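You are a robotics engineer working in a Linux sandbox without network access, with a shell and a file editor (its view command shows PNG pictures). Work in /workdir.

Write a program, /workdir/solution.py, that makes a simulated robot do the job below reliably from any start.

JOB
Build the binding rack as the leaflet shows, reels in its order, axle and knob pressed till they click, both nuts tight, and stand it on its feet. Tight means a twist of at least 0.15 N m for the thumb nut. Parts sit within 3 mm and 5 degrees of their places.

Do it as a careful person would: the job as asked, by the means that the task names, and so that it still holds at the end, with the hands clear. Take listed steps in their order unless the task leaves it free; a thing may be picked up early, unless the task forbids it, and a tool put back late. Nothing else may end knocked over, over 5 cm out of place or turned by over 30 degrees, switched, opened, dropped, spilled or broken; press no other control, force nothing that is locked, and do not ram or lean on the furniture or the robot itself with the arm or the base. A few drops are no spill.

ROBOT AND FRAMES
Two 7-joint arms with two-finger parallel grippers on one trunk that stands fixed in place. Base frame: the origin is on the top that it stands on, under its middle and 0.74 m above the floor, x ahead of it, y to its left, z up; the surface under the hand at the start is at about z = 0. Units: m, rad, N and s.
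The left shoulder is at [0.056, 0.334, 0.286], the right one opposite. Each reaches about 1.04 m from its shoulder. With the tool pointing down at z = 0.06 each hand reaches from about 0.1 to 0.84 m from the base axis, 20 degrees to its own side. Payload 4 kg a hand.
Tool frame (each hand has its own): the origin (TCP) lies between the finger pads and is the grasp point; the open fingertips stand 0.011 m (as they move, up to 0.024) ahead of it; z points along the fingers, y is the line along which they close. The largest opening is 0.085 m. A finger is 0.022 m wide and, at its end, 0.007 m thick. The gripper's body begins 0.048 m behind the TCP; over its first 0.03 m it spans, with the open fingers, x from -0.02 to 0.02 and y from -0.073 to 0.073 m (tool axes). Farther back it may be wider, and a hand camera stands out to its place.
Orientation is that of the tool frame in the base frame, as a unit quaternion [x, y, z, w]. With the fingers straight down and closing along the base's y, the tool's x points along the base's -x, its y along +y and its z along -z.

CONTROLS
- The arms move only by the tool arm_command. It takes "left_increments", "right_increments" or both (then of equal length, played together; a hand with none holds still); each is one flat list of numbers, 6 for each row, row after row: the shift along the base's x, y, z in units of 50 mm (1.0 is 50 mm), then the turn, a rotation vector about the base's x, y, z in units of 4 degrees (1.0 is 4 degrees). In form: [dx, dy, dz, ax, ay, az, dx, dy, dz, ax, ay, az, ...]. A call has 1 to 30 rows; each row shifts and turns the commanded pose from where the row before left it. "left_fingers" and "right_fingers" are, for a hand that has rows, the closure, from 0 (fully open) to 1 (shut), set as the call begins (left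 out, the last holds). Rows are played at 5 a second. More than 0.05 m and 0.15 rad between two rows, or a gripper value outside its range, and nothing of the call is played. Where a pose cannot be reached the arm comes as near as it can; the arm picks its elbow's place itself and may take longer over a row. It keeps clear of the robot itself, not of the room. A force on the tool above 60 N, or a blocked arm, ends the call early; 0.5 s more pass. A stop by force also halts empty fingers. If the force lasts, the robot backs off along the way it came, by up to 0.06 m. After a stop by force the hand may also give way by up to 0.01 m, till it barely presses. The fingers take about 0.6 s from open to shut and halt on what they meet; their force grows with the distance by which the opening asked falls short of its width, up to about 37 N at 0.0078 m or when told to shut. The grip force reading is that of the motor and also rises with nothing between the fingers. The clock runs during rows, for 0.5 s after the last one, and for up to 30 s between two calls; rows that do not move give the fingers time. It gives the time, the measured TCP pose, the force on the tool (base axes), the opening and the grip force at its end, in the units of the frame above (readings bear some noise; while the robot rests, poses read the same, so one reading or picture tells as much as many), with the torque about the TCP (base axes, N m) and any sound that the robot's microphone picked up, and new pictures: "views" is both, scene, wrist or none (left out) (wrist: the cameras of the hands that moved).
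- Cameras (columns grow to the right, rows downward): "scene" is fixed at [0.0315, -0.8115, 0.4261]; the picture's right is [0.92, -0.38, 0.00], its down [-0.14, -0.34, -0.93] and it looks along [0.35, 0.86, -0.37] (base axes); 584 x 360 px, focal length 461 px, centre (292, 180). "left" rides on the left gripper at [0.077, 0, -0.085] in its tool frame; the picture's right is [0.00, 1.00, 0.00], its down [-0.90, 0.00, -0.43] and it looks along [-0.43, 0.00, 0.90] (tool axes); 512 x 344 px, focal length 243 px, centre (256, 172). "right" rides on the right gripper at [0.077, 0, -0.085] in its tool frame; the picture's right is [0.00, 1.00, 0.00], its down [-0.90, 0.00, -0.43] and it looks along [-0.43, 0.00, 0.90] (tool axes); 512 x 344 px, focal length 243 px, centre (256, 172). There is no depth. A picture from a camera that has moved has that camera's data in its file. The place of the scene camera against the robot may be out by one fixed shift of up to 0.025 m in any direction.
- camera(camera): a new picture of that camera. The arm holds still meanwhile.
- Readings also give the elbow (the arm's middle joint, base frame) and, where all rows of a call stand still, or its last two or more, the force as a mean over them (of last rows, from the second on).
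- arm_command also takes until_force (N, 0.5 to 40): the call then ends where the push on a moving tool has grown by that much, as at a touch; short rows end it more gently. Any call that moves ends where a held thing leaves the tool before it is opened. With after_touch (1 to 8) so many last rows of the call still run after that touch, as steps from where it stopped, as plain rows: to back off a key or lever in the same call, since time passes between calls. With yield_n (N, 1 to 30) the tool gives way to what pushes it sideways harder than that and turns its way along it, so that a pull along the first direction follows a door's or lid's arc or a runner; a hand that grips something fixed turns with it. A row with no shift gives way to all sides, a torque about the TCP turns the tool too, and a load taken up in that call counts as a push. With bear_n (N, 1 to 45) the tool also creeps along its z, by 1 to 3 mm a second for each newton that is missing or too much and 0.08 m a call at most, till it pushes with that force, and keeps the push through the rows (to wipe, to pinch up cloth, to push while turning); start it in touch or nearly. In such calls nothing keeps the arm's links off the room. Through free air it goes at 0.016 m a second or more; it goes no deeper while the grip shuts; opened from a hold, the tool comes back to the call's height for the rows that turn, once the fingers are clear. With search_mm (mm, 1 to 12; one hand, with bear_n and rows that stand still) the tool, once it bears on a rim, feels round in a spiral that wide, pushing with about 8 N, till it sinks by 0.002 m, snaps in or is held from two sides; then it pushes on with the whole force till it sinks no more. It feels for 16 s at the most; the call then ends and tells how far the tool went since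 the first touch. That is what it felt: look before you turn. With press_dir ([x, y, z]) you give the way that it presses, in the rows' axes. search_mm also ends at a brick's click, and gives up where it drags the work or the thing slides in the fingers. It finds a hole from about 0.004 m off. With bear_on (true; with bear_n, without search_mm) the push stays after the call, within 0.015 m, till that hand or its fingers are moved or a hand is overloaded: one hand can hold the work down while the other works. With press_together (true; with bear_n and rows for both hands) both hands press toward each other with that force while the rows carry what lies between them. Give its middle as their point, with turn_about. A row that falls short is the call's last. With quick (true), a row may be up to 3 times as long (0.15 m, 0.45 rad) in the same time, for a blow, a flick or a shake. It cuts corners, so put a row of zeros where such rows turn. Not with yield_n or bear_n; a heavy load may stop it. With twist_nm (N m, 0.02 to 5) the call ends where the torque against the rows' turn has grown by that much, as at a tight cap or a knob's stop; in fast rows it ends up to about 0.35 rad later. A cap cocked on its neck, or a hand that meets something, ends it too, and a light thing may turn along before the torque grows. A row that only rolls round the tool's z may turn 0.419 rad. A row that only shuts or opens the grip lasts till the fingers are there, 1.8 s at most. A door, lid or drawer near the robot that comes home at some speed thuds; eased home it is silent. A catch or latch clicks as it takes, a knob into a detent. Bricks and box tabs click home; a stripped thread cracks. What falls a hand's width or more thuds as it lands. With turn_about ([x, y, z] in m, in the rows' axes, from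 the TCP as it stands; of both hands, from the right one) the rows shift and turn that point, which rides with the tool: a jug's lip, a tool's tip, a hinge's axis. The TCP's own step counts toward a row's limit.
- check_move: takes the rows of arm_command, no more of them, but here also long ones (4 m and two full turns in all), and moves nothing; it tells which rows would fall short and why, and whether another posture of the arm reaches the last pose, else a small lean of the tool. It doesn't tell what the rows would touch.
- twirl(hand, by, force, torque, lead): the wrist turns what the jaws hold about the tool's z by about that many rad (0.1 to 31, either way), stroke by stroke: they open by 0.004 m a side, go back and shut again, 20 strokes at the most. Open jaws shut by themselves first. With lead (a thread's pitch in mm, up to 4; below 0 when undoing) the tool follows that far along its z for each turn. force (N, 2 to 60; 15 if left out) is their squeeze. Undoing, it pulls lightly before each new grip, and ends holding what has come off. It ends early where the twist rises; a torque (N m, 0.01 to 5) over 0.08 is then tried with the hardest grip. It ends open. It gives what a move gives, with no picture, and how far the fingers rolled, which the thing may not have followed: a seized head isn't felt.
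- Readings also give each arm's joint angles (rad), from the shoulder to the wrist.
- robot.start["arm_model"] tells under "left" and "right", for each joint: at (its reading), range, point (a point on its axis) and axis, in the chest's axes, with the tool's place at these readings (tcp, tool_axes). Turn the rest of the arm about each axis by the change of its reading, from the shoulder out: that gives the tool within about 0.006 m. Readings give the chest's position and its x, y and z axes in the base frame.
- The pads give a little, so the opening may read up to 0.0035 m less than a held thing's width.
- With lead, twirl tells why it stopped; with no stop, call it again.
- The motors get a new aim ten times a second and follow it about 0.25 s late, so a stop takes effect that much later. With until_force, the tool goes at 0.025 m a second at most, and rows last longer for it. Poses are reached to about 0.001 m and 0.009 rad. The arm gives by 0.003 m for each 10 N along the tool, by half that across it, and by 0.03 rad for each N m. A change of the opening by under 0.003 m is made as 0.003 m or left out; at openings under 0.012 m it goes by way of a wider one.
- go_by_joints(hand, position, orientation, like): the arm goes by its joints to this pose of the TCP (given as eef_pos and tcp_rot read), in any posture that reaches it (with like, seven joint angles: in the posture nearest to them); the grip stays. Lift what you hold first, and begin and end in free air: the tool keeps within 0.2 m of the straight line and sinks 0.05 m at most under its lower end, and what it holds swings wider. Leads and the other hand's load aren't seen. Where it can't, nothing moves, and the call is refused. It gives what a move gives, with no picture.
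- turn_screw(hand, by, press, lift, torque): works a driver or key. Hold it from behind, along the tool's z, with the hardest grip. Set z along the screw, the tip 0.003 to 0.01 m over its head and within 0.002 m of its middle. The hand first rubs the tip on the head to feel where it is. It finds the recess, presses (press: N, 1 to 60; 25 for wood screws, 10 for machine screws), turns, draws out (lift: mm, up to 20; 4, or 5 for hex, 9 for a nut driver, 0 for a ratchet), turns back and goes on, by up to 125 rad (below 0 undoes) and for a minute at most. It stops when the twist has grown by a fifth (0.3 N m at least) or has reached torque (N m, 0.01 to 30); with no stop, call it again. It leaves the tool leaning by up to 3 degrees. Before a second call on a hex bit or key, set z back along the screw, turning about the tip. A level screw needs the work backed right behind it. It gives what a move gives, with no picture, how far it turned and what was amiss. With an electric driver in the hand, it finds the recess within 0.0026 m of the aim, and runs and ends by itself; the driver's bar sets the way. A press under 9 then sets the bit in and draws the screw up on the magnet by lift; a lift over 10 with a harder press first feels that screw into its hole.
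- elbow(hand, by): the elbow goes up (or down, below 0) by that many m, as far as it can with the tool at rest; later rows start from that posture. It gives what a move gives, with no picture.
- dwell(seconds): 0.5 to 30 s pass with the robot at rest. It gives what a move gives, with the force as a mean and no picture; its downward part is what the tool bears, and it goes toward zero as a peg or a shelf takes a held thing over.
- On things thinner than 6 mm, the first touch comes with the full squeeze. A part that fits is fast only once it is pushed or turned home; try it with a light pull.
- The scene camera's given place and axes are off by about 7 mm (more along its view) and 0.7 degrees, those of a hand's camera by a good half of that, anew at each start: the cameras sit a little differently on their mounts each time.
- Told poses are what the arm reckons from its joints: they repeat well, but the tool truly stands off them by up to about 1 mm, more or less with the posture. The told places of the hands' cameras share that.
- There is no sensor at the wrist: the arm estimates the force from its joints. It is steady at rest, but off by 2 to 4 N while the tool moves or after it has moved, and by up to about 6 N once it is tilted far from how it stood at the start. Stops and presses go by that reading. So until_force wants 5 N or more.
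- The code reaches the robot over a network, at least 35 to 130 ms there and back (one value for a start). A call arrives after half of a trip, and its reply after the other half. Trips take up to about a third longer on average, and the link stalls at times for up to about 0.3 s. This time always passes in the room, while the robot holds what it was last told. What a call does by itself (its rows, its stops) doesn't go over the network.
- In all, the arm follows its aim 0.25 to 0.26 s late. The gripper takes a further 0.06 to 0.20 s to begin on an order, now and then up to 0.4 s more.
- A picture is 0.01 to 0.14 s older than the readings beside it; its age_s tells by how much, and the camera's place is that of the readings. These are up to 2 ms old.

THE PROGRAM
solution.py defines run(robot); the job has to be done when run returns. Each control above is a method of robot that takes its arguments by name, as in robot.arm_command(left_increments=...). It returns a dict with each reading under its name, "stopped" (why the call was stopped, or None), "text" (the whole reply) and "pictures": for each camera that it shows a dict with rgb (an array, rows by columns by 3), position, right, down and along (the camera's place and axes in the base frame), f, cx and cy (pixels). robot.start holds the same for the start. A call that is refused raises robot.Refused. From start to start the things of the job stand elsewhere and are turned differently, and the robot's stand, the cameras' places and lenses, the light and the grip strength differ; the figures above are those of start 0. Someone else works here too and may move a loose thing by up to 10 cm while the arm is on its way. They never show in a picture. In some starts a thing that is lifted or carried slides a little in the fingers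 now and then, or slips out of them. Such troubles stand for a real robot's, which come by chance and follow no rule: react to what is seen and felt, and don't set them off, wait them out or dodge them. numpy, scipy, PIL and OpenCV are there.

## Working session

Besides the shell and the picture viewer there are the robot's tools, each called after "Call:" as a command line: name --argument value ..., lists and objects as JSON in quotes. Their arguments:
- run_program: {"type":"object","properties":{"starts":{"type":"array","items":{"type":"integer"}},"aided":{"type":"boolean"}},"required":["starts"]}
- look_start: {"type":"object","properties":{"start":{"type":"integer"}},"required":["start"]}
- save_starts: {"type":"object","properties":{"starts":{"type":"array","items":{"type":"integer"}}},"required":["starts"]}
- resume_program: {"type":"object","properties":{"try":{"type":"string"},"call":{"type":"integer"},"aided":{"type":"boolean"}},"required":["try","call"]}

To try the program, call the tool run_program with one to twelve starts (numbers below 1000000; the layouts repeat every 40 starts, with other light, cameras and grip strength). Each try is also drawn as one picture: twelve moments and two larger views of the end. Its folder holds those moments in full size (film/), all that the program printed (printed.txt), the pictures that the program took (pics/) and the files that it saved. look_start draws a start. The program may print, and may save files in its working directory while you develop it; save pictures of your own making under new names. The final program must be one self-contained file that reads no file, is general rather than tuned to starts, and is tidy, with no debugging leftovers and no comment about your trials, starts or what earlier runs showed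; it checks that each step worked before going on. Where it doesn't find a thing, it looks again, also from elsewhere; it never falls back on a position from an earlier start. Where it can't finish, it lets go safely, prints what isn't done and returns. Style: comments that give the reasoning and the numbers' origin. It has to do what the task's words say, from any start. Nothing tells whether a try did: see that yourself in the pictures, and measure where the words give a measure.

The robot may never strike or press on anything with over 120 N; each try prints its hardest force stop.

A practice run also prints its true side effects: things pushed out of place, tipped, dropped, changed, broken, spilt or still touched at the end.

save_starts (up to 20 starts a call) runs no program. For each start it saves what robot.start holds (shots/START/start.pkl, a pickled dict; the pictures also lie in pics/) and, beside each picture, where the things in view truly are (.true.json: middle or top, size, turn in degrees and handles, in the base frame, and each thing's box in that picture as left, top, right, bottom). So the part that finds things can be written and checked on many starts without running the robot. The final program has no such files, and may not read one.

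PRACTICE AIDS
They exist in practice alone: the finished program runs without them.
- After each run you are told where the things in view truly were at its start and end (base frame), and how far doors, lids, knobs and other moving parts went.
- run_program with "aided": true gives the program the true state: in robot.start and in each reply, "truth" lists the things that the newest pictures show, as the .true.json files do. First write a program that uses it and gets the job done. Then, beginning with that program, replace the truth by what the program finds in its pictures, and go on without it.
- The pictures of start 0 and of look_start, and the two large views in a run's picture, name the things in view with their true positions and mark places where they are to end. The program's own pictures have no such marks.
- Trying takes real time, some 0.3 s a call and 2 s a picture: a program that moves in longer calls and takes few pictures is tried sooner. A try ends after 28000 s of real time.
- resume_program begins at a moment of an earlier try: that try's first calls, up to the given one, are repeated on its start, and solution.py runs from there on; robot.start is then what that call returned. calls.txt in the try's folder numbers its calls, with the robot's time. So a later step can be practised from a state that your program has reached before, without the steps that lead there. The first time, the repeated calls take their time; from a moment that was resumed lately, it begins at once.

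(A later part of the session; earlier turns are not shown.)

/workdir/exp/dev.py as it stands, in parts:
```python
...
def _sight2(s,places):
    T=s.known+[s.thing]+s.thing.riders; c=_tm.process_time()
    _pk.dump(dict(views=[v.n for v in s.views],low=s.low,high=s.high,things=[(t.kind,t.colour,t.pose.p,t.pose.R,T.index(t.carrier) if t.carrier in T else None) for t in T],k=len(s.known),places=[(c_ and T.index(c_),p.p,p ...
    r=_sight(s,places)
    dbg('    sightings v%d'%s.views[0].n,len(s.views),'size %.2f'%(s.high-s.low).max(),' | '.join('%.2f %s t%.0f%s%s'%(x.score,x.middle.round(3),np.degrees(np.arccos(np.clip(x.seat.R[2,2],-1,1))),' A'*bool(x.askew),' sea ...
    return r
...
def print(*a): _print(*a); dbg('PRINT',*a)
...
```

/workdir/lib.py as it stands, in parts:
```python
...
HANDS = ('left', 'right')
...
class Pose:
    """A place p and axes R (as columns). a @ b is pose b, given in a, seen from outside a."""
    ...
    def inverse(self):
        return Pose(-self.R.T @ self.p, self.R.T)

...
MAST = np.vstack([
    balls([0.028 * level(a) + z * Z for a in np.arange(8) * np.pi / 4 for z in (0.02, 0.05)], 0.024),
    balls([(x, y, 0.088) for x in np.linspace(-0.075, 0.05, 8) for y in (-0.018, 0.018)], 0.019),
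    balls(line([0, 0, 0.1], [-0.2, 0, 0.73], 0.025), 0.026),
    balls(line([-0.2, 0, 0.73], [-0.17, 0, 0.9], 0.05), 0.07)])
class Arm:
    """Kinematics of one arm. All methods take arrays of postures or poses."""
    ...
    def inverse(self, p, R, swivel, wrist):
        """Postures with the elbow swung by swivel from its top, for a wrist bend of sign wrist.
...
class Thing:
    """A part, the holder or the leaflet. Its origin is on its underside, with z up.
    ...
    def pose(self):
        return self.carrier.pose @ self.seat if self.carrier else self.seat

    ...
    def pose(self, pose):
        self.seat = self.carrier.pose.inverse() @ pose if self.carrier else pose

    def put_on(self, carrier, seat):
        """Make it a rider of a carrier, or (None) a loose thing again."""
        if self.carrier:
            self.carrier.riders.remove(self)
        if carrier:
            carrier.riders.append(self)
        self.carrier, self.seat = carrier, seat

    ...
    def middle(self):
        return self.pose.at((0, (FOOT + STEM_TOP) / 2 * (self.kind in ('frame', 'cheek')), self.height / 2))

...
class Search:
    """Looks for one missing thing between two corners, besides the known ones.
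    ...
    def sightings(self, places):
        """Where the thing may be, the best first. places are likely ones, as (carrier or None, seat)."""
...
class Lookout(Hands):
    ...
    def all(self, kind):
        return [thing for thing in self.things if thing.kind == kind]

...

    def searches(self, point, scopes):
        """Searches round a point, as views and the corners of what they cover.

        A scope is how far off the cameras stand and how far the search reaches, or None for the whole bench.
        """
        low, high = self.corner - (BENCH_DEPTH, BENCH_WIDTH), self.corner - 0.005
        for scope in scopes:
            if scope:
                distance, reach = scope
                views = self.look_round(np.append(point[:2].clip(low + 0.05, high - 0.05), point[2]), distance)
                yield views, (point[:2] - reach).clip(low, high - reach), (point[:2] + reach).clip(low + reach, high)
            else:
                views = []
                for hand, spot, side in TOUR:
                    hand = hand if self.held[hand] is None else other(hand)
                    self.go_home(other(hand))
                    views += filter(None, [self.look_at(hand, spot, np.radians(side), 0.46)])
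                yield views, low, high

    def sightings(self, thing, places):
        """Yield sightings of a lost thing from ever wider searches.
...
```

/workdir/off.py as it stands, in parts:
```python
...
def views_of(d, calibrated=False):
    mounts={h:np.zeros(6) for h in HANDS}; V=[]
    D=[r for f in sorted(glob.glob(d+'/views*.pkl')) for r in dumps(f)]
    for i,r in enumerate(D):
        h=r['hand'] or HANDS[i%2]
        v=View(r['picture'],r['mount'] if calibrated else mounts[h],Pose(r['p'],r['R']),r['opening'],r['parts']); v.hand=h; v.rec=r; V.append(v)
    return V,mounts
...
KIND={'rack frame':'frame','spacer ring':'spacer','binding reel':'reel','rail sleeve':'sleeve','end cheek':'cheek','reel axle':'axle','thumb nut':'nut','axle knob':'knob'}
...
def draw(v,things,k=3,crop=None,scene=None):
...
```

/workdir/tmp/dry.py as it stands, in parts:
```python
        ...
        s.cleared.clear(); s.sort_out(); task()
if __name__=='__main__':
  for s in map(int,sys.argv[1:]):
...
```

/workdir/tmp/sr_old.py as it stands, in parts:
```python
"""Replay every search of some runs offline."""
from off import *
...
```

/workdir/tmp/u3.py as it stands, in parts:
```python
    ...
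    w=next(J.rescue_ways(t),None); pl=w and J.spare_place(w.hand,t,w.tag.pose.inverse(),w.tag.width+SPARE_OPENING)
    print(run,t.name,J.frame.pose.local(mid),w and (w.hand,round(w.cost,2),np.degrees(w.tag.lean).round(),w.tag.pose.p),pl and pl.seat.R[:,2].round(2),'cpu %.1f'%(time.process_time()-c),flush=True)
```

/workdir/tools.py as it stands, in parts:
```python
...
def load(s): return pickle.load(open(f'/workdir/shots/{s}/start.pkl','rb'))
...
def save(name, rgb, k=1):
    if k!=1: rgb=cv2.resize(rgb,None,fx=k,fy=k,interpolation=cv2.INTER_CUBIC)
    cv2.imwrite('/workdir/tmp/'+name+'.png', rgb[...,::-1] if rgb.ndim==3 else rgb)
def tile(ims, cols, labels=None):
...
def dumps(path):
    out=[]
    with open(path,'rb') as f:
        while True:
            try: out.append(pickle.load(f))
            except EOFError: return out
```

```bash
cd /workdir; cat > tmp/sr.py <<'EOF'
"""Replay every search of some runs offline."""
from off import *
import sys,functools
NAME={v:k for k,v in KIND.items()}
FIX=np.vstack([MAST]+[Arm(load(0),h).column for h in HANDS])
@functools.cache
def VIEWS(d): return {v.rec['n']:v for v in views_of(d,True)[0]}
def searches(d,kinds=None,n=None):
    for r in dumps(d+'/searches.pkl'):
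        if kinds and r['things'][r['k']][0] not in kinds or n and r['views'][0]!=n: continue
        T=[Thing(k,Pose(p,R),c) for k,c,p,R,_ in r['things']]
        for t,x in zip(T,r['things']):
            if x[4] is not None: t.put_on(T[x[4]],T[x[4]].pose.inverse()@t.pose)
        t=T[r['k']]; t.lost=True; V=[VIEWS(d)[n] for n in r['views']]
        S=Search(V,r['low'],r['high'],t,T[:r['k']],FIX); S.n=r['views'][0]; S.d=d
        S.places=[(None if c is None else T[c],Pose(p,R)) for c,p,R in r['places']]
        near=V+[v for n,v in VIEWS(d).items() if abs(n-S.n)<25 and 'searches' in v.rec['stack']]
        c=[x for v in near for x in (v.rec['truth'] or []) if x['name']==NAME.get(t.kind)]
        c=[x for x in c if all(np.linalg.norm(k.middle-x['centre'])>0.006 for k in S.known if k.kind==t.kind)]
        S.true=c[0] if c else None
        yield S
def show(S,x): return '%.2f %s t%.0f%s%s'%(x.score,((x.middle-S.true['centre'])*1000).round(0) if S.true else x.middle.round(3),np.degrees(np.arccos(np.clip(x.seat.R[2,2],-1,1))),' A'*bool(x.askew),' seat'*bool(x.carrier))
if __name__=='__main__':
  for d in sys.argv[2:]:
    for S in searches(d,sys.argv[1].split(',') if sys.argv[1]!='all' else None):
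        c=time.process_time(); R=S.sightings(S.places)
        print(d.split('/')[-1],'v%d'%S.n,S.thing.name,'size %.2f'%(S.high-S.low).max(),S.true and (S.true['centre'],S.true['tilt']),'->',' | '.join(show(S,x) for x in R[:3]),'cpu %.1f'%(time.process_time()-c),flush=True)
EOF
cat > tmp/sv.py <<'EOF'
from sr import *
# sv.py RUN,n ...: a search's views with the best sighting drawn
ims=[]
for a in sys.argv[1:]:
    d,n=a.split(','); S=next(searches('runs/'+d,n=int(n))); R=S.sightings(S.places); print(a,S.true and S.true['centre'],[show(S,x) for x in R[:3]])
    if R: S.thing.put_on(R[0].carrier,R[0].seat)
    ims+=([draw(v,[S.thing] if R else [],1,scene=S.known+[S.thing]) for v in S.views]+[np.zeros((8,8,3),np.uint8)]*2)[:3]
save('a',tile(ims,3))
EOF
grep -h sightings runs/029_start5/dev.txt | sed -n 5,9p; for s in 13 17 18 19 21 25 27; do echo $s; grep -h "sightings\|OFF.*axle.*lost" runs/029_start$s/dev.txt | grep -B1 sightings | head -5 | cut -c1-220; done
```

```text
    sightings v342 3 size 0.34 0.98 [ 0.332 -0.145  0.012] t90 cpu 1
    sightings v397 3 size 0.34 0.59 [ 0.339 -0.138  0.034] t0 A cpu 4
    sightings v407 3 size 0.18  cpu 3
    sightings v417 3 size 0.80 0.65 [ 0.336 -0.143  0.037] t0 A cpu 4
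    sightings v426 8 size 1.17 0.57 [ 0.336 -0.143  0.034] t0 A cpu 8
13
    OFF v189 reel axle [0.393, 0.23, 0.021] tilt 90 nearest axle [21. 27. 89.]  lost
    sightings v183 3 size 0.34 0.85 [0.411 0.156 0.008] t0 cpu 1
--
    OFF v198 reel axle [0.393, 0.23, 0.021] tilt 90 nearest axle [21. 27. 89.]  lost
    sightings v192 3 size 0.34 0.86 [0.411 0.156 0.008] t0 cpu 2
17
    OFF v62 reel axle [0.379, -0.215, 0.018] tilt 97 nearest axle [  9. 105. 128.]  lost
    sightings v56 3 size 0.34 0.58 [ 0.384 -0.188  0.024] t84 A cpu 2
--
    OFF v71 reel axle [0.379, -0.215, 0.018] tilt 97 nearest axle [  9. 105. 128.]  lost
    sightings v65 3 size 0.34 0.74 [ 0.379 -0.212  0.021] t83 A cpu 2
18
    OFF v54 reel axle [0.508, 0.538, 0.016] tilt 96 nearest axle [-35. -66. 192.]  lost
    sightings v48 3 size 0.34 0.68 [0.488 0.408 0.007] t90 | 0.49 [0.504 0.47  0.024] t90 A cpu 2
--
    OFF v63 reel axle [0.508, 0.538, 0.016] tilt 96 nearest axle [-35. -66. 192.]  lost
    sightings v57 3 size 0.34 0.75 [0.477 0.364 0.007] t90 | 0.74 [0.487 0.408 0.007] t90 cpu 2
19
    OFF v53 reel axle [0.252, 0.425, 0.007] tilt 91 nearest axle [225.  41. 131.]  lost
    sightings v47 3 size 0.34 0.69 [0.518 0.4   0.007] t90 cpu 2
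--
    OFF v62 reel axle [0.252, 0.425, 0.007] tilt 91 nearest axle [225.  41. 131.]  lost
    sightings v56 3 size 0.34 0.84 [0.518 0.399 0.007] t90 | 0.81 [0.515 0.357 0.007] t90 | 0.80 [0.516 0.375 0.007] t90 cpu 2
21
    OFF v52 reel axle [0.472, 0.494, 0.007] tilt 91 nearest axle [-12. -96. 229.]  lost
    sightings v46 3 size 0.34 0.71 [0.47  0.493 0.007] t90 cpu 2
--
    OFF v61 reel axle [0.472, 0.494, 0.007] tilt 91 nearest axle [-12. -96. 229.]  lost
    sightings v55 3 size 0.34 0.82 [0.47  0.493 0.007] t90 | 0.67 [0.469 0.508 0.01 ] t90 A | 0.52 [0.469 0.441 0.007] t90 cpu 2
25
    OFF v56 reel axle [0.463, 0.317, 0.11] tilt 0 nearest axle [ 1.  1. 88.]  lost
    sightings v50 3 size 0.34 0.79 [0.49  0.256 0.007] t90 | 0.75 [0.462 0.317 0.111] t0 seat | 0.55 [0.491 0.286 0.007] t90 cpu 2
--
    OFF v65 reel axle [0.463, 0.317, 0.11] tilt 0 nearest axle [ 1.  1. 88.]  lost
    sightings v59 3 size 0.34 0.87 [0.49  0.254 0.007] t90 | 0.72 [0.462 0.317 0.111] t0 seat cpu 1
27
    OFF v52 reel axle [0.422, 0.254, 0.107] tilt 0 nearest axle [ -2.  -9. 129.]  lost
    sightings v46 3 size 0.34 0.63 [0.497 0.267 0.007] t90 | 0.58 [0.497 0.294 0.007] t90 cpu 2
--
    OFF v61 reel axle [0.422, 0.254, 0.107] tilt 0 nearest axle [ -2.  -9. 129.]  lost
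    sightings v55 3 size 0.34 0.69 [0.496 0.293 0.007] t90 | 0.49 [0.485 0.369 0.007] t90 cpu 3
```

```bash
cd /workdir; ./py tmp/sv.py 029_start5,407 029_start13,213 029_start18,57 029_start19,47 2>&1 | tail -5 || true; grep -h sightings runs/029_start13/dev.txt | cut -c1-150
```

```text
Traceback (most recent call last):
  File "/workdir/tmp/sv.py", line 5, in <module>
    d,n=a.split(','); S=next(searches('runs/'+d,n=int(n))); R=S.sightings(S.places); print(a,S.true and S.true['centre'],[show(S,x) for x in R[:3]])
                        ~~~~^^^^^^^^^^^^^^^^^^^^^^^^^^^^^^
StopIteration
    sightings v183 3 size 0.34 0.85 [0.411 0.156 0.008] t0 cpu 1
    sightings v192 3 size 0.34 0.86 [0.411 0.156 0.008] t0 cpu 2
    sightings v201 3 size 0.34 0.82 [0.393 0.229 0.023] t90 A | 0.70 [0.441 0.193 0.007] t90 cpu 2
    sightings v210 3 size 0.34 0.57 [0.445 0.174 0.007] t90 cpu 2
    sightings v219 3 size 0.34 0.79 [0.441 0.192 0.007] t90 | 0.79 [0.441 0.176 0.007] t90 | 0.74 [0.404 0.222 0.021] t90 A cpu 2
    sightings v282 3 size 0.34 0.96 [ 0.346 -0.121  0.007] t0 | 0.49 [ 0.266 -0.101  0.007] t0 cpu 1
    sightings v294 3 size 0.34 0.77 [0.44  0.137 0.007] t90 | 0.51 [0.379 0.174 0.007] t90 cpu 3
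    sightings v303 3 size 0.34 0.77 [0.44  0.14  0.007] t90 | 0.48 [0.379 0.183 0.007] t90 cpu 3
```

```bash
cd /workdir && wc -l src/*.py && cat src/a_head.py src/c_things.py
```

```text
   180 src/a_head.py
   343 src/b_arm.py
   195 src/c_things.py
    97 src/d_view.py
   244 src/e_motion.py
   132 src/f_fit.py
   416 src/g_find.py
   177 src/h_look.py
   336 src/i_handle.py
   233 src/j_rack.py
   312 src/k_job.py
  2665 total
"""Build the binding rack that the leaflet shows, and stand it on its feet.

The rack is built lying on its fixed cheek, with the axle and both rods upright, so that
every part goes on from above. The hands' cameras find the parts; each part is measured
again before it is taken and, in the fingers, before it is put on. Spacers, reels and
sleeves are carried all the way down to their seats by a hand that leans clear of the
shaft. The controller does not know the room, so postures and paths are planned here.

Units are m, rad and N, in the robot's base frame, unless a name or comment says degrees.
"""
import contextlib
import functools
import itertools

import cv2
import numpy as np
from scipy.spatial import cKDTree
from scipy.spatial.transform import Rotation

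# ------------------------------------------------------------------ the kit, as measured
# A cheek is a T: a foot bar with a round-ended stem. Its own frame has the origin under
# the axle hole, x along the bar, y up the stem and z through the board.
BOARD = 0.014
BAR_HALF, BAR_TOP, FOOT = 0.072, -0.056, -0.092
STEM_HALF, STEM_TOP = 0.022, 0.026
RODS = np.array([[-0.052, -0.074, 0.0], [0.052, -0.074, 0.0]])
ROD_R, AXLE_R = 0.003, 0.005
TIP_Z = 0.215                    # where the rods and the seated axle end
OVER_ALL = TIP_Z + 0.015         # a height that clears everything on the bench
AXLE_LENGTH, AXLE_STUB, COLLAR_R, COLLAR_H = 0.213, 0.012, 0.009, 0.003
# Outer radius, height and bore radius of the turned parts.
TURNED = {'reel': (0.028, 0.030, 0.006), 'spacer': (0.0115, 0.010, 0.006),
          'sleeve': (0.009, 0.087, 0.0038), 'nut': (0.013, 0.013, 0.003),
          'knob': (0.013, 0.020, 0.0), 'axle': (AXLE_R, AXLE_LENGTH, 0.0),
          'rod': (ROD_R, TIP_Z, 0.0)}
# Radius by which their lower and upper rims are rounded.
ROUNDINGS = {'reel': (0.001, 0.001), 'spacer': (0.0005, 0.0005), 'nut': (0.0008, 0.0008), 'knob': (0.0003, 0.0045)}
# The holder is a board with a socket for the axle and four pegs for the sleeves, along x.
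HOLDER_HALF, HOLDER_H, PEG_TOP = (0.1275, 0.030), 0.016, 0.040
SOCKET_X, PEG_XS = -0.100, (-0.047, 0.003, 0.053, 0.103)
# The leaflet is an A3 sheet on a stand; the bench stands in a corner of the room.
LEAFLET_W, LEAFLET_H, LEAFLET_SLOPE = 0.420, 0.297, np.radians(60)
BENCH_DEPTH, BENCH_WIDTH = 0.79, 1.17
# Where its view from above shows the four reels, from the fixed cheek to the knob.
LEAFLET_REELS = [(0.088 + 0.0193 * k, 0.044, 0) for k in range(4)]
# Hue (degrees) of each reel against the grey bench.
REEL_HUES = {'red': 0, 'yellow': 43, 'teal': 175, 'purple': 270}

HANDS = ('left', 'right')
X, Y, Z = np.eye(3)


class Trouble(Exception):
    """A step did not work out; the message says what was seen or felt."""


class NoRoom(Trouble):
    """Nothing can be moved to give the hands more room at these things."""

    def __init__(self, things):
        super().__init__(f'the hands cannot get at the {things[0].name} as they need to')
        self.things = things


# ------------------------------------------------------------------------------ geometry
def unit(v):
    v = np.asarray(v, float)
    return v / np.maximum(np.linalg.norm(v, axis=-1, keepdims=True), 1e-12)


def turn(axis, angle):
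    """Rotation matrices about one axis, for one angle or an array of them."""
    angle = np.asarray(angle, float)[..., None, None]
    x, y, z = axis
    k = np.array([[0, -z, y], [z, 0, -x], [-y, x, 0]], float)
    return np.eye(3) + np.sin(angle) * k + (1 - np.cos(angle)) * (k @ k)


def from_rotvec(v):
    return Rotation.from_rotvec(v).as_matrix()


def to_rotvec(R):
    return Rotation.from_matrix(R).as_rotvec()


def swing(a, b):
    """The smallest rotation that takes direction a to direction b."""
    axis = np.cross(unit(a), unit(b))
    return from_rotvec(unit(axis) * np.arctan2(np.linalg.norm(axis), unit(a) @ unit(b)))


def wrap(angle):
    return (angle + np.pi) % (2 * np.pi) - np.pi


def heading(v):
    return float(np.arctan2(v[1], v[0]))


def level(angle):
    """The level unit vector with this heading."""
    return np.array([np.cos(angle), np.sin(angle), 0.0])


def flat(v):
    return np.array([v[0], v[1], 0.0])


class Pose:
    """A place p and axes R (as columns). a @ b is pose b, given in a, seen from outside a."""

    def __init__(self, p=(0, 0, 0), R=None):
        self.p = np.array(p, float)
        self.R = np.eye(3) if R is None else np.array(R, float)

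    def __matmul__(self, other):
        return Pose(self.at(other.p), self.R @ other.R)

    def inverse(self):
        return Pose(-self.R.T @ self.p, self.R.T)

    def at(self, local):
        return np.asarray(local, float) @ self.R.T + self.p

    def local(self, point):
        return (np.asarray(point, float) - self.p) @ self.R

    def moved(self, shift):
        return Pose(self.p + shift, self.R)

    def raised(self, dz):
        return self.moved(dz * Z)

    def toward(self, other, share):
        return Pose(self.p + share * (other.p - self.p),
                    from_rotvec(share * to_rotvec(other.R @ self.R.T)) @ self.R)

    def distance(self, other):
        """Shift and turn between two poses."""
        return np.linalg.norm(other.p - self.p), np.linalg.norm(to_rotvec(other.R @ self.R.T))

    @property
    def yaw(self):
        return heading(self.R[:, 0])


def lying(point, yaw=0.0):
    return Pose(point, turn(Z, yaw))


def tool_axes(side, lean=0.0):
    """Fingers down, camera on the given heading, the hand leaning over to the camera's side."""
    return turn(Z, side) @ turn(Y, lean) @ np.diag([1.0, -1.0, -1.0])


def line(a, b, spacing):
    a, b = np.asarray(a, float), np.asarray(b, float)
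    return np.linspace(a, b, max(2, int(np.ceil(np.linalg.norm(b - a) / spacing)) + 1))


def balls(points, radius):
    """Obstacles are sets of spheres: rows of x, y, z and radius."""
    points = np.asarray(points, float).reshape(-1, 3)
    return np.column_stack([points, np.broadcast_to(radius, len(points))])


def cores(spheres):
    """Spheres bulge out of what they stand for; shrunk like this they lie just within it."""
    return balls(spheres[:, :3], np.maximum(0.55 * spheres[:, 3], spheres[:, 3] - 0.008))


def slab_balls(x0, x1, y0, y1, height):
    """Spheres that fill a board lying on z = 0; they bulge out of it by about 2 mm."""
    r = height / 2
    xs = line([x0 + r], [x1 - r], 1.6 * r)[:, 0]
    ys = line([y0 + r], [y1 - r], 1.6 * r)[:, 0]
    return balls([(x, y, r) for x in xs for y in ys], r + 0.002)


# ------------------------------------------------------------------ the things on the bench
def circle(radius, count, middle=(0, 0, 0)):
    """Points of a level circle, and their outward normals."""
    normals = np.array([level(a) for a in (np.arange(count) + 0.5) * 2 * np.pi / count])
    return middle + radius * normals, normals


def border(corners, spacing):
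    """Points along a level, anticlockwise polygon, clear of its corners, and their normals."""
    points, normals = [], []
    for a, b in zip(corners, np.roll(corners, -1, axis=0)):
        count = max(1, int(np.linalg.norm(b - a) / spacing))
        points += [a + (b - a) * share for share in (np.arange(count) + 1) / (count + 1)]
        normals += [np.cross(unit(b - a), Z)] * count
    return np.array(points), np.array(normals)


def cylinder_outline(eye, radius, bottom, top, roundings=(0, 0)):
    """The silhouette of an upright cylinder: points, tangents and directions out of it."""
    rim, normals = circle(radius, 12 + int(radius / 0.001))
    faces_eye = ((eye - rim) * normals).sum(1) > 0
    points, tangents, out = [], [], []
    for z, up, rounding in zip((bottom, top), (-1, 1), roundings):
        # It runs along a rim where just one of the two faces there shows.
        shows = faces_eye != (up * (eye[2] - z) > 0)
        tangents.append(np.cross(Z, normals[shows]))
        out.append(normals[shows] + up * Z)
        # On a rounded rim, it runs where the ray grazes the rounding.
        core = rim[shows] + z * Z - rounding * out[-1]
        grazed = unit(np.cross(tangents[-1], core - eye))
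        points.append(core + rounding * grazed * np.sign((grazed * out[-1]).sum(1, keepdims=True)))
    if np.hypot(*eye[:2]) > 1.5 * radius:
        zs = line([bottom], [top], 0.005)[1:-1]
        for sign in (-1, 1):
            normal = level(heading(eye) + sign * np.arccos(radius / np.hypot(*eye[:2])))
            points.append(radius * normal + zs * Z)
            tangents.append(np.tile(Z, (len(zs), 1)))
            out.append(np.tile(normal, (len(zs), 1)))
    return np.vstack(points), np.vstack(tangents), np.vstack(out)


CHEEK_SHAPE = np.array(
    [(-STEM_HALF, BAR_TOP, 0), (-BAR_HALF, BAR_TOP, 0), (-BAR_HALF, FOOT, 0), (BAR_HALF, FOOT, 0),
     (BAR_HALF, BAR_TOP, 0), (STEM_HALF, BAR_TOP, 0)]
    + [(STEM_HALF * np.cos(a), STEM_TOP * np.sin(a), 0) for a in np.linspace(0, np.pi, 13)])
HOLDER_SHAPE = np.array([(-1, -1, 0), (1, -1, 0), (1, 1, 0), (-1, 1, 0)]) * [*HOLDER_HALF, 0]
# The sheet's own frame (x to the right, y up the page) on its stand, which faces along -x.
SHEET = Pose((0, 0, 0.007), np.column_stack([-Y, turn(Y, -LEAFLET_SLOPE) @ X, turn(Y, -LEAFLET_SLOPE) @ Z]))
SHEET_SHAPE = np.array([(-0.5, 0, 0), (0.5, 0, 0), (0.5, 1, 0), (-0.5, 1, 0)]) * [LEAFLET_W, LEAFLET_H, 0]
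BOARDS = {'frame': (CHEEK_SHAPE, BOARD), 'cheek': (CHEEK_SHAPE, BOARD), 'holder': (HOLDER_SHAPE, HOLDER_H)}
HOLES = {'frame': [(0 * Z, 0.0042)], 'cheek': [(0 * Z, 0.006)] + [(rod, 0.0038) for rod in RODS], 'holder': []}
AXLE_PIECES = [(COLLAR_R, AXLE_STUB, AXLE_STUB + COLLAR_H), (AXLE_R, AXLE_STUB + COLLAR_H, AXLE_LENGTH)]
HOLDER_SEATS = [('axle', Pose((SOCKET_X, 0, HOLDER_H - AXLE_STUB)))] + [
    ('sleeve', Pose((x, 0, HOLDER_H))) for x in PEG_XS]
SMALL_PARTS = {'spacer': 5, 'nut': 2, 'knob': 1}
ONE_WAY = ('axle', 'knob')       # the other turned parts go on with either end first


@functools.cache
def own_balls(kind):
    """Spheres that fill a thing, in its own frame."""
    if kind == 'leaflet':
        # The sheet rises from its foot along x; its stand fills the room behind it.
        sheet = [SHEET.at((x, y, -0.010)) for y in np.linspace(0.008, LEAFLET_H - 0.008, 14)
                 for x in np.linspace(-1, 1, 19) * (LEAFLET_W / 2 - 0.01)]
        stand = [(x, y, z) for y in (-0.195, 0.195) for z in np.arange(0.015, 0.24, 0.028)
                 for x in np.arange(0.04 + z / np.tan(LEAFLET_SLOPE), 0.21, 0.028)]
        return balls(sheet + stand, 0.018)
    if kind == 'holder':
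        (x, y), pegs = HOLDER_HALF, [(x, 0, z) for x in PEG_XS for z in np.arange(0.02, PEG_TOP, 0.006)]
        return np.vstack([slab_balls(-x, x, -y, y, HOLDER_H), balls(pegs, 0.004)])
    if kind in BOARDS:
        rods = [balls(line(rod + BOARD * Z, rod + (TIP_Z - 0.002) * Z, 0.006), ROD_R + 0.0005)
                for rod in RODS if kind == 'frame']
        return np.vstack([slab_balls(-BAR_HALF, BAR_HALF, FOOT, BAR_TOP, BOARD),
                          slab_balls(-STEM_HALF, STEM_HALF, BAR_TOP - 0.01, STEM_TOP, BOARD)] + rods)
    radius, height, _ = TURNED[kind]
    if height > 3 * radius:
        return balls(line(0.6 * radius * Z, (height - 0.6 * radius) * Z, radius), 1.08 * radius)
    r = min(height / 2, 0.008)
    return np.vstack([balls(circle(radius - r, int(4 * radius / r), z * Z)[0], r + 0.001)
                      for z in np.unique([r, height / 2, height - r])]
                     + [balls(height / 2 * Z, min(radius, height / 2))])


class Thing:
    """A part, the holder or the leaflet. Its origin is on its underside, with z up.

    A thing that sits on another one rides with it: its seat is then its pose on that carrier.
    """

    def __init__(self, kind, pose, colour=None):
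        self.kind, self.colour = kind, colour
        self.name = f'{colour} {kind}' if colour else kind
        self.carrier, self.seat, self.riders = None, pose, []
        self.lost = False            # it is not where the pose says
        self.askew = False           # it leans on something, or lies on top of it
        self.mishaps = 0             # how much has gone wrong since it was last taken
        self.rescues = 0             # how often it was reached for in an awkward spot
        self.turned = 0.0            # how far a nut has been screwed on
        self.gripped = None          # the fingers' opening when they took it

    @property
    def pose(self):
        return self.carrier.pose @ self.seat if self.carrier else self.seat

    @pose.setter
    def pose(self, pose):
        self.seat = self.carrier.pose.inverse() @ pose if self.carrier else pose

    def put_on(self, carrier, seat):
        """Make it a rider of a carrier, or (None) a loose thing again."""
        if self.carrier:
            self.carrier.riders.remove(self)
        if carrier:
            carrier.riders.append(self)
        self.carrier, self.seat = carrier, seat

    @property
    def height(self):
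        return {**BOARDS, **TURNED, 'leaflet': (0, 0)}[self.kind][1]

    @property
    def middle(self):
        return self.pose.at((0, (FOOT + STEM_TOP) / 2 * (self.kind in ('frame', 'cheek')), self.height / 2))

    @property
    def fallen(self):
        return abs(self.pose.R[2, 2]) < 0.5

    def balls(self):
        own = own_balls(self.kind)
        return balls(self.pose.at(own[:, :3]), own[:, 3])

    def boxes(self, pose):
        """Boxes round it and its riders, for it standing at this pose."""
        if self.kind in BOARDS:
            top = TIP_Z if self.kind == 'frame' else BOARD
            own = [box(-BAR_HALF, BAR_HALF, FOOT, BAR_TOP, 0, BOARD, pose),
                   box(-STEM_HALF, STEM_HALF, BAR_TOP, STEM_TOP, 0, BOARD, pose)]
            own += [box(x - ROD_R, x + ROD_R, y - ROD_R, y + ROD_R, 0, top, pose) for x, y, _ in RODS]
        else:
            # Two crossed boxes hug a round part better than one.
            r = TURNED[self.kind][0]
            own = [box(-r, r, -0.7 * r, 0.7 * r, 0, self.height, pose),
                   box(-0.7 * r, 0.7 * r, -r, r, 0, self.height, pose)]
        return own + [b for rider in self.riders for b in rider.boxes(pose @ rider.seat)]

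    def outline(self, eye):
        """The edges that show from eye: points, tangents and directions out of the thing."""
        pose = self.pose
        eye = pose.local(eye)
        if self.kind == 'leaflet':
            points, out = border(SHEET_SHAPE, 0.01)
            points, tangents, out = SHEET.at(points), np.cross(Z, out) @ SHEET.R.T, out @ SHEET.R.T
        elif self.kind in BOARDS:
            # A board's sides lie in shade or in light, so only its top face has sure edges.
            points, out = border(BOARDS[self.kind][0], 0.005)
            for middle, radius in HOLES[self.kind] * (not self.riders and not self.carrier):
                rim, normals = circle(radius, 10, middle)
                points, out = np.vstack([points, rim]), np.vstack([out, -normals])
            points = points + self.height * Z * (eye[2] > 0)
            tangents = np.cross(Z, out)
        else:
            pieces = AXLE_PIECES if self.kind == 'axle' else [
                (TURNED[self.kind][0], 0, self.height, ROUNDINGS.get(self.kind, (0, 0)))]
            points, tangents, out = map(np.vstack, zip(*(cylinder_outline(eye, *p) for p in pieces)))
            if self.kind == 'reel':
                # The tape is wound narrower than the flanges, so only their rims count.
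                rims = tangents[:, 2] == 0
                points, tangents, out = points[rims], tangents[rims], out[rims]
            if self.kind == 'axle' and not self.fallen:
                # The shaft hides the far part of the collar. Its own sides, steel against
                # grey, are too vague to outvote the collar, so only their ends count.
                behind = (points @ flat(eye) < 0) & (np.abs(points @ level(heading(eye) + np.pi / 2)) < 0.007)
                up = points[:, 2] - AXLE_STUB - COLLAR_H
                keep = np.where(up > 0, (up < 0.03) | (points[:, 2] > AXLE_LENGTH - 0.015), ~behind)
                points, tangents, out = points[keep], tangents[keep], out[keep]
        return pose.at(points), tangents @ pose.R.T, out @ pose.R.T


def spheres_of(things):
    return np.vstack([thing.balls() for thing in things] + [np.zeros((0, 4))])


@contextlib.contextmanager
def supposing(thing, pose):
    """Think of a thing as being somewhere else for a moment."""
    seat, thing.pose = thing.seat, pose
    try:
        yield
    finally:
        thing.seat = seat
```

```bash
cd /workdir && cat src/d_view.py src/f_fit.py
```

```text
# ------------------------------------------------------------------------------- pictures
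class View:
    """One picture, with the camera's true pose and what hides parts of it.

    mount is this camera's error on its mount (shift and turn in its own axes). It is shared
    between the camera's views, so calibrating it corrects them all.
    """

    def __init__(self, picture, mount, tool, opening, robot_parts):
        self.rgb = picture['rgb']
        self.smooth = cv2.GaussianBlur(self.rgb.astype(np.float32), (0, 0), 0.7)
        axes = np.array([picture['right'], picture['down'], picture['along']]).T
        self.told = Pose(picture['position'], Rotation.from_matrix(axes).as_matrix())
        self.f, self.centre = picture['f'], np.array([picture['cx'], picture['cy']]) - 0.5
        self.mount, self.tool, self.opening, self.robot_parts = mount, tool, opening, robot_parts

    @property
    def camera(self):
        return self.told @ Pose(self.mount[:3], from_rotvec(self.mount[3:]))

    def project(self, points):
        local = self.camera.local(points)
        return self.centre + self.f * local[..., :2] / np.maximum(local[..., 2:], 1e-3)

    def at_height(self, pixels, z):
        """Where the rays through these pixels meet a level plane."""
        camera, pixels = self.camera, np.asarray(pixels, float)
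        rays = np.concatenate([(pixels - self.centre) / self.f, np.ones_like(pixels[..., :1])], -1) @ camera.R.T
        return camera.p + rays * (z - camera.p[2]) / np.minimum(rays[..., 2:], -1e-3)

    def sample(self, points, image=None):
        """Colours at a two-dimensional array of points."""
        return read(self.smooth if image is None else image, self.project(points))

    def sees(self, points, blockers=None, border=3):
        """Which points are in the picture and not behind the fingers, the robot or blockers."""
        shape, points = np.shape(points)[:-1], np.reshape(points, (-1, 3))
        pixels, eye = self.project(points), self.camera.p
        seen = ((pixels > border) & (pixels < np.array(self.rgb.shape[1::-1]) - 1 - border)).all(1)
        inside = np.flatnonzero(seen)
        start = self.tool.local(eye)
        span = self.tool.local(points[inside]) - start
        span[np.abs(span) < 1e-9] = 1e-9
        for pose, half in hand_boxes(self.opening)[:5]:
            a, b = (pose.p - half - 0.0015 - start) / span, (pose.p + half + 0.0015 - start) / span
            enter, leave = np.minimum(a, b).max(1), np.maximum(a, b).min(1)
            seen[inside[(enter < leave) & (enter < 1) & (leave > 0)]] = False
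        spheres = self.robot_parts if blockers is None else np.vstack([self.robot_parts, blockers])
        rays, to_spheres = (points[inside] - eye).astype(np.float32), (spheres[:, :3] - eye).astype(np.float32)
        lengths = np.linalg.norm(rays, axis=1, keepdims=True)
        along = rays / lengths @ to_spheres.T
        limit = np.sqrt(np.maximum((to_spheres ** 2).sum(1) - spheres[:, 3] ** 2, 0)).astype(np.float32)
        seen[inside[((along > limit) & (along < lengths)).any(1)]] = False
        return seen.reshape(shape)


def read(image, pixels):
    pixels = np.clip(pixels, -1e4, 1e4).astype(np.float32)
    return cv2.remap(image, pixels[..., 0], pixels[..., 1], cv2.INTER_LINEAR, borderMode=cv2.BORDER_REPLICATE)


def plane_grid(xs, ys, z=0.0):
    """Points of a level grid: x along the rows' index, y along the columns'."""
    return np.stack([*np.meshgrid(xs, ys, indexing='ij'), np.full((len(xs), len(ys)), z)], -1)


def hsv(colours):
    """Hue in degrees (red lies at 0, from -60 up), saturation and brightness."""
    colours = np.asarray(colours, np.float32)
    h, s, v = cv2.cvtColor(colours.reshape(-1, 1, 3), cv2.COLOR_RGB2HSV).reshape(-1, 3).T
    return (a.reshape(colours.shape[:-1]) for a in (np.where(h > 315, h - 360, h), s, v))


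def find_corner(views):
    """x of the wall ahead and y of the wall on the left (None where not seen).

    Both run along the base's axes, and show as lines where grey bench meets brown panelling.
    """
    cell = 0.005
    xs, ys = np.arange(-0.1, 0.9, cell), np.arange(-0.7, 0.95, cell)
    grid, votes = plane_grid(xs, ys), [np.zeros(len(xs)), np.zeros(len(ys))]
    for view in views:
        hue, saturation, bright = hsv(view.sample(grid))
        seen = view.sees(grid)
        bench = seen & (saturation < 0.35) & (bright > 30)
        wall = seen & (saturation > 0.55) & (hue > 5) & (hue < 42)
        for axis in (0, 1):
            edge = np.all([np.roll(bench, k, axis) for k in (1, 3, 6)]
                          + [np.roll(wall, -k, axis) for k in (1, 3, 6, 15)], axis=0)
            votes[axis] += edge.sum(1 - axis)
    corner = []
    for values, count, least in zip((xs, ys), votes, (0.6, 0.36)):
        count = np.convolve(count * (values > least) * (values < values[-16]), [1, 1, 1], 'same')
        corner.append(values[count.argmax()] if count.max() > 20 else None)
    return corner


# --------------------------------------------------------- measuring things by their edges
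# How far a thing may be from where it is thought to be: shifts (m) and turns (rad).
ON_BENCH = np.array([0.02, 0.02, 1e-5, 1e-5, 1e-5, 0.2])
ANYHOW = np.array([0.01, 0.01, 0.01, 0.4, 0.4, 0.4])
MOUNT_PLAY = np.array([0.004, 0.004, 0.008, 0.007, 0.007, 0.007])


def find_edges(view, points, tangents, out, reach):
    """Search across each outline point for the sharpest change of colour.

    Gives how far outward it lies (px), its contrast, and how many pixels the outline
    would move outward for a shift of the point along each axis.
    """
    camera = view.camera
    local = camera.local(points)
    slope = view.f / local[:, 2, None, None] * (
        camera.R.T[:2] - (local[:, :2] / local[:, 2:])[:, :, None] * camera.R.T[2])
    along = unit(np.einsum('nij,nj->ni', slope, tangents))
    normals = along[:, ::-1] * (1, -1)
    normals *= np.sign(np.einsum('ni,nij,nj->n', normals, slope, out))[:, None]
    steps = np.arange(-reach - 0.75, reach + 0.76, 0.25)
    across = view.project(points)[:, None] + steps[:, None] * normals[:, None]
    profile = sum(read(view.smooth, across + k * along[:, None]) for k in (-1, 0, 1)) / 3
    change = np.linalg.norm(profile[:, 6:] - profile[:, :-6], axis=2)
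    steps = steps[3:-3]
    best = (change * np.exp(-0.5 * (steps / reach) ** 2)).argmax(1)
    # The middle of the peak's upper half is steadier than its very top.
    peak = change[np.arange(len(best)), best]
    mass = np.maximum(change - 0.6 * peak[:, None], 0) * (np.abs(steps - steps[best, None]) <= 1.5) + 1e-9
    contrast = peak * ((best > 0) & (best < len(steps) - 1))
    return mass @ steps / mass.sum(1), contrast, np.einsum('ni,nij->nj', normals, slope)


def pad_outline(view):
    """The far edges and the tips of the finger pads, in the form of Thing.outline."""
    tip, half = finger_reach(view.opening) - 0.0004, FINGER_HALF - 0.0002
    edges = [(line((-half, y, tip - 0.005), (-half, y, tip - 0.026), 0.003), Z, -X) for y in (-1, 1)]
    edges += [(line((-0.007, y, tip), (0.007, y, tip), 0.002), X, Z) for y in (-1, 1)]
    points, tangents, out = (np.vstack([np.broadcast_to(edge[k], edge[0].shape) for edge in edges])
                             for k in range(3))
    return view.tool.at(points * (1, view.opening / 2, 1)), tangents @ view.tool.R.T, out @ view.tool.R.T


def fit(views, things, scene, play=ON_BENCH, tool=None, reaches=(8, 5, 3, 2, 2), calibrate=False):
    """Move things, with their riders, till their outlines lie on the edges in the views.

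    scene is all that may hide them. play says how freely each thing moves along and about
    the base's axes, or those of the tool that holds it. With calibrate, the cameras' mounts
    are fitted too: far things tell their turn, and the hand's own pads their shift. Gives
    for each thing the number of outline points in view, and the share that lie on an edge.
    """
    axes = tool.R if tool else np.eye(3)
    pivots = [tool.p if tool else thing.middle for thing in things]
    spheres = {t: t.balls() for t in scene if not t.lost}
    pieces = [(k, piece, np.vstack([np.zeros((0, 4))] + [
                  spheres[t] for t in spheres if t not in (piece, piece.carrier)]))
              for k, thing in enumerate(things) for piece in [thing, *thing.riders]]
    pieces += [(-1, None, None)] * calibrate
    mounts = list({id(view.mount): view.mount for view in views}.values()) if calibrate else []
    # Blur makes outlines look a little wide or narrow: a seventh unknown for each thing.
    spread = np.concatenate([np.append(play, 0.5)] * len(things) + [MOUNT_PLAY] * len(mounts))
    total = np.concatenate([np.zeros(7 * len(things))] + mounts)

    def equations(view, reach, k, piece, hiding):
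        """Gains, misses, weights and owners for a piece of thing k in one view; k = -1 is the pads."""
        camera = view.camera
        edges = pad_outline(view) if k < 0 else piece.outline(camera.p)
        seen = slice(None) if k < 0 else view.sees(edges[0], hiding, border=reach + 2)
        points, tangents, out = (a[seen] for a in edges)
        if len(points) < 4:
            return None
        miss, contrast, gain = find_edges(view, points, tangents, out, reach * (2 if k < 0 else 1))
        J = np.zeros((len(points), len(total)))
        if k >= 0:
            J[:, 7 * k:7 * k + 7] = np.hstack(
                [gain @ axes, np.cross(points - pivots[k], gain) @ axes, np.ones((len(points), 1))])
            miss = miss - total[7 * k + 6]
        for m, mount in enumerate(mounts):
            if mount is view.mount:
                J[:, 7 * len(things) + 6 * m:][:, :6] = -np.hstack(
                    [gain @ camera.R, np.cross(points - camera.p, gain) @ camera.R])
        # An edge counts as met within 0.8 px, or close up within the 0.5 mm that parts are true to.
        slack = np.maximum(0.8, 0.0005 * np.linalg.norm(gain, axis=1))
        return J, miss, slack, np.clip((contrast - 3) / 12, 0, 1), np.full(len(points), k)

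    for reach in reaches:
        parts = list(filter(None, (equations(view, reach, *piece) for view in views for piece in pieces)))
        if not parts:
            return [(0, 0.0)] * len(things)
        J, miss, slack, weight, owner = map(np.concatenate, zip(*parts))
        step = np.zeros(len(total))
        for scale in np.geomspace(reach, 0.2 * reach, 6):
            robust = weight / (1 + ((miss - J @ step) / scale) ** 2)
            step = np.linalg.solve(J.T @ (robust[:, None] * J) + np.diag(spread ** -2),
                                   J.T @ (robust * miss) - total / spread ** 2)
        total += step
        for k, (thing, pivot) in enumerate(zip(things, pivots)):
            shift, spin = axes @ step[7 * k:7 * k + 3], from_rotvec(axes @ step[7 * k + 3:7 * k + 6])
            thing.pose = Pose(pivot + shift, spin) @ thing.pose.moved(-pivot)
            pivots[k] = pivot + shift
        for m, mount in enumerate(mounts):
            mount += step[7 * len(things) + 6 * m:][:6]
    on_edge = (np.abs(miss - J @ step) < slack) & (weight > 0.25)
    return [((owner == k).sum(), on_edge[owner == k].sum() / max((owner == k).sum(), 1))
            for k in range(len(things))]


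def least_share(thing):
    """How much of a thing's outline has to be found. On a crowded frame, parts shade each other's edges."""
    return 0.45 if len(thing.riders) > 5 else 0.55


def refit(views, thing, scene, guesses=None, tool=None):
    """Correct one thing's pose, if most of its outline is found; None if too little is in view.

    guesses are (pose to set out from, play, by how much it has to beat those before it).
    A wide search can latch onto a neighbour's edge and a narrow one fall short, so each
    guess gets several.
    """
    before = best = thing.pose
    best_share, most = 0, 0
    for (pose, play, lead), reaches in itertools.product(
            guesses or [(before, ON_BENCH, 0.07)], ((3, 2, 2), (6, 4, 3, 2), (10, 6, 4, 3, 2))):
        thing.pose = pose
        count, share = fit(views, [thing], scene, play, tool, reaches)[0]
        most = max(most, count)
        if count >= 8 and share > max(least_share(thing), best_share + lead):
            best, best_share = thing.pose, share
    thing.pose = best
    return best is not before if most >= 8 else None
```

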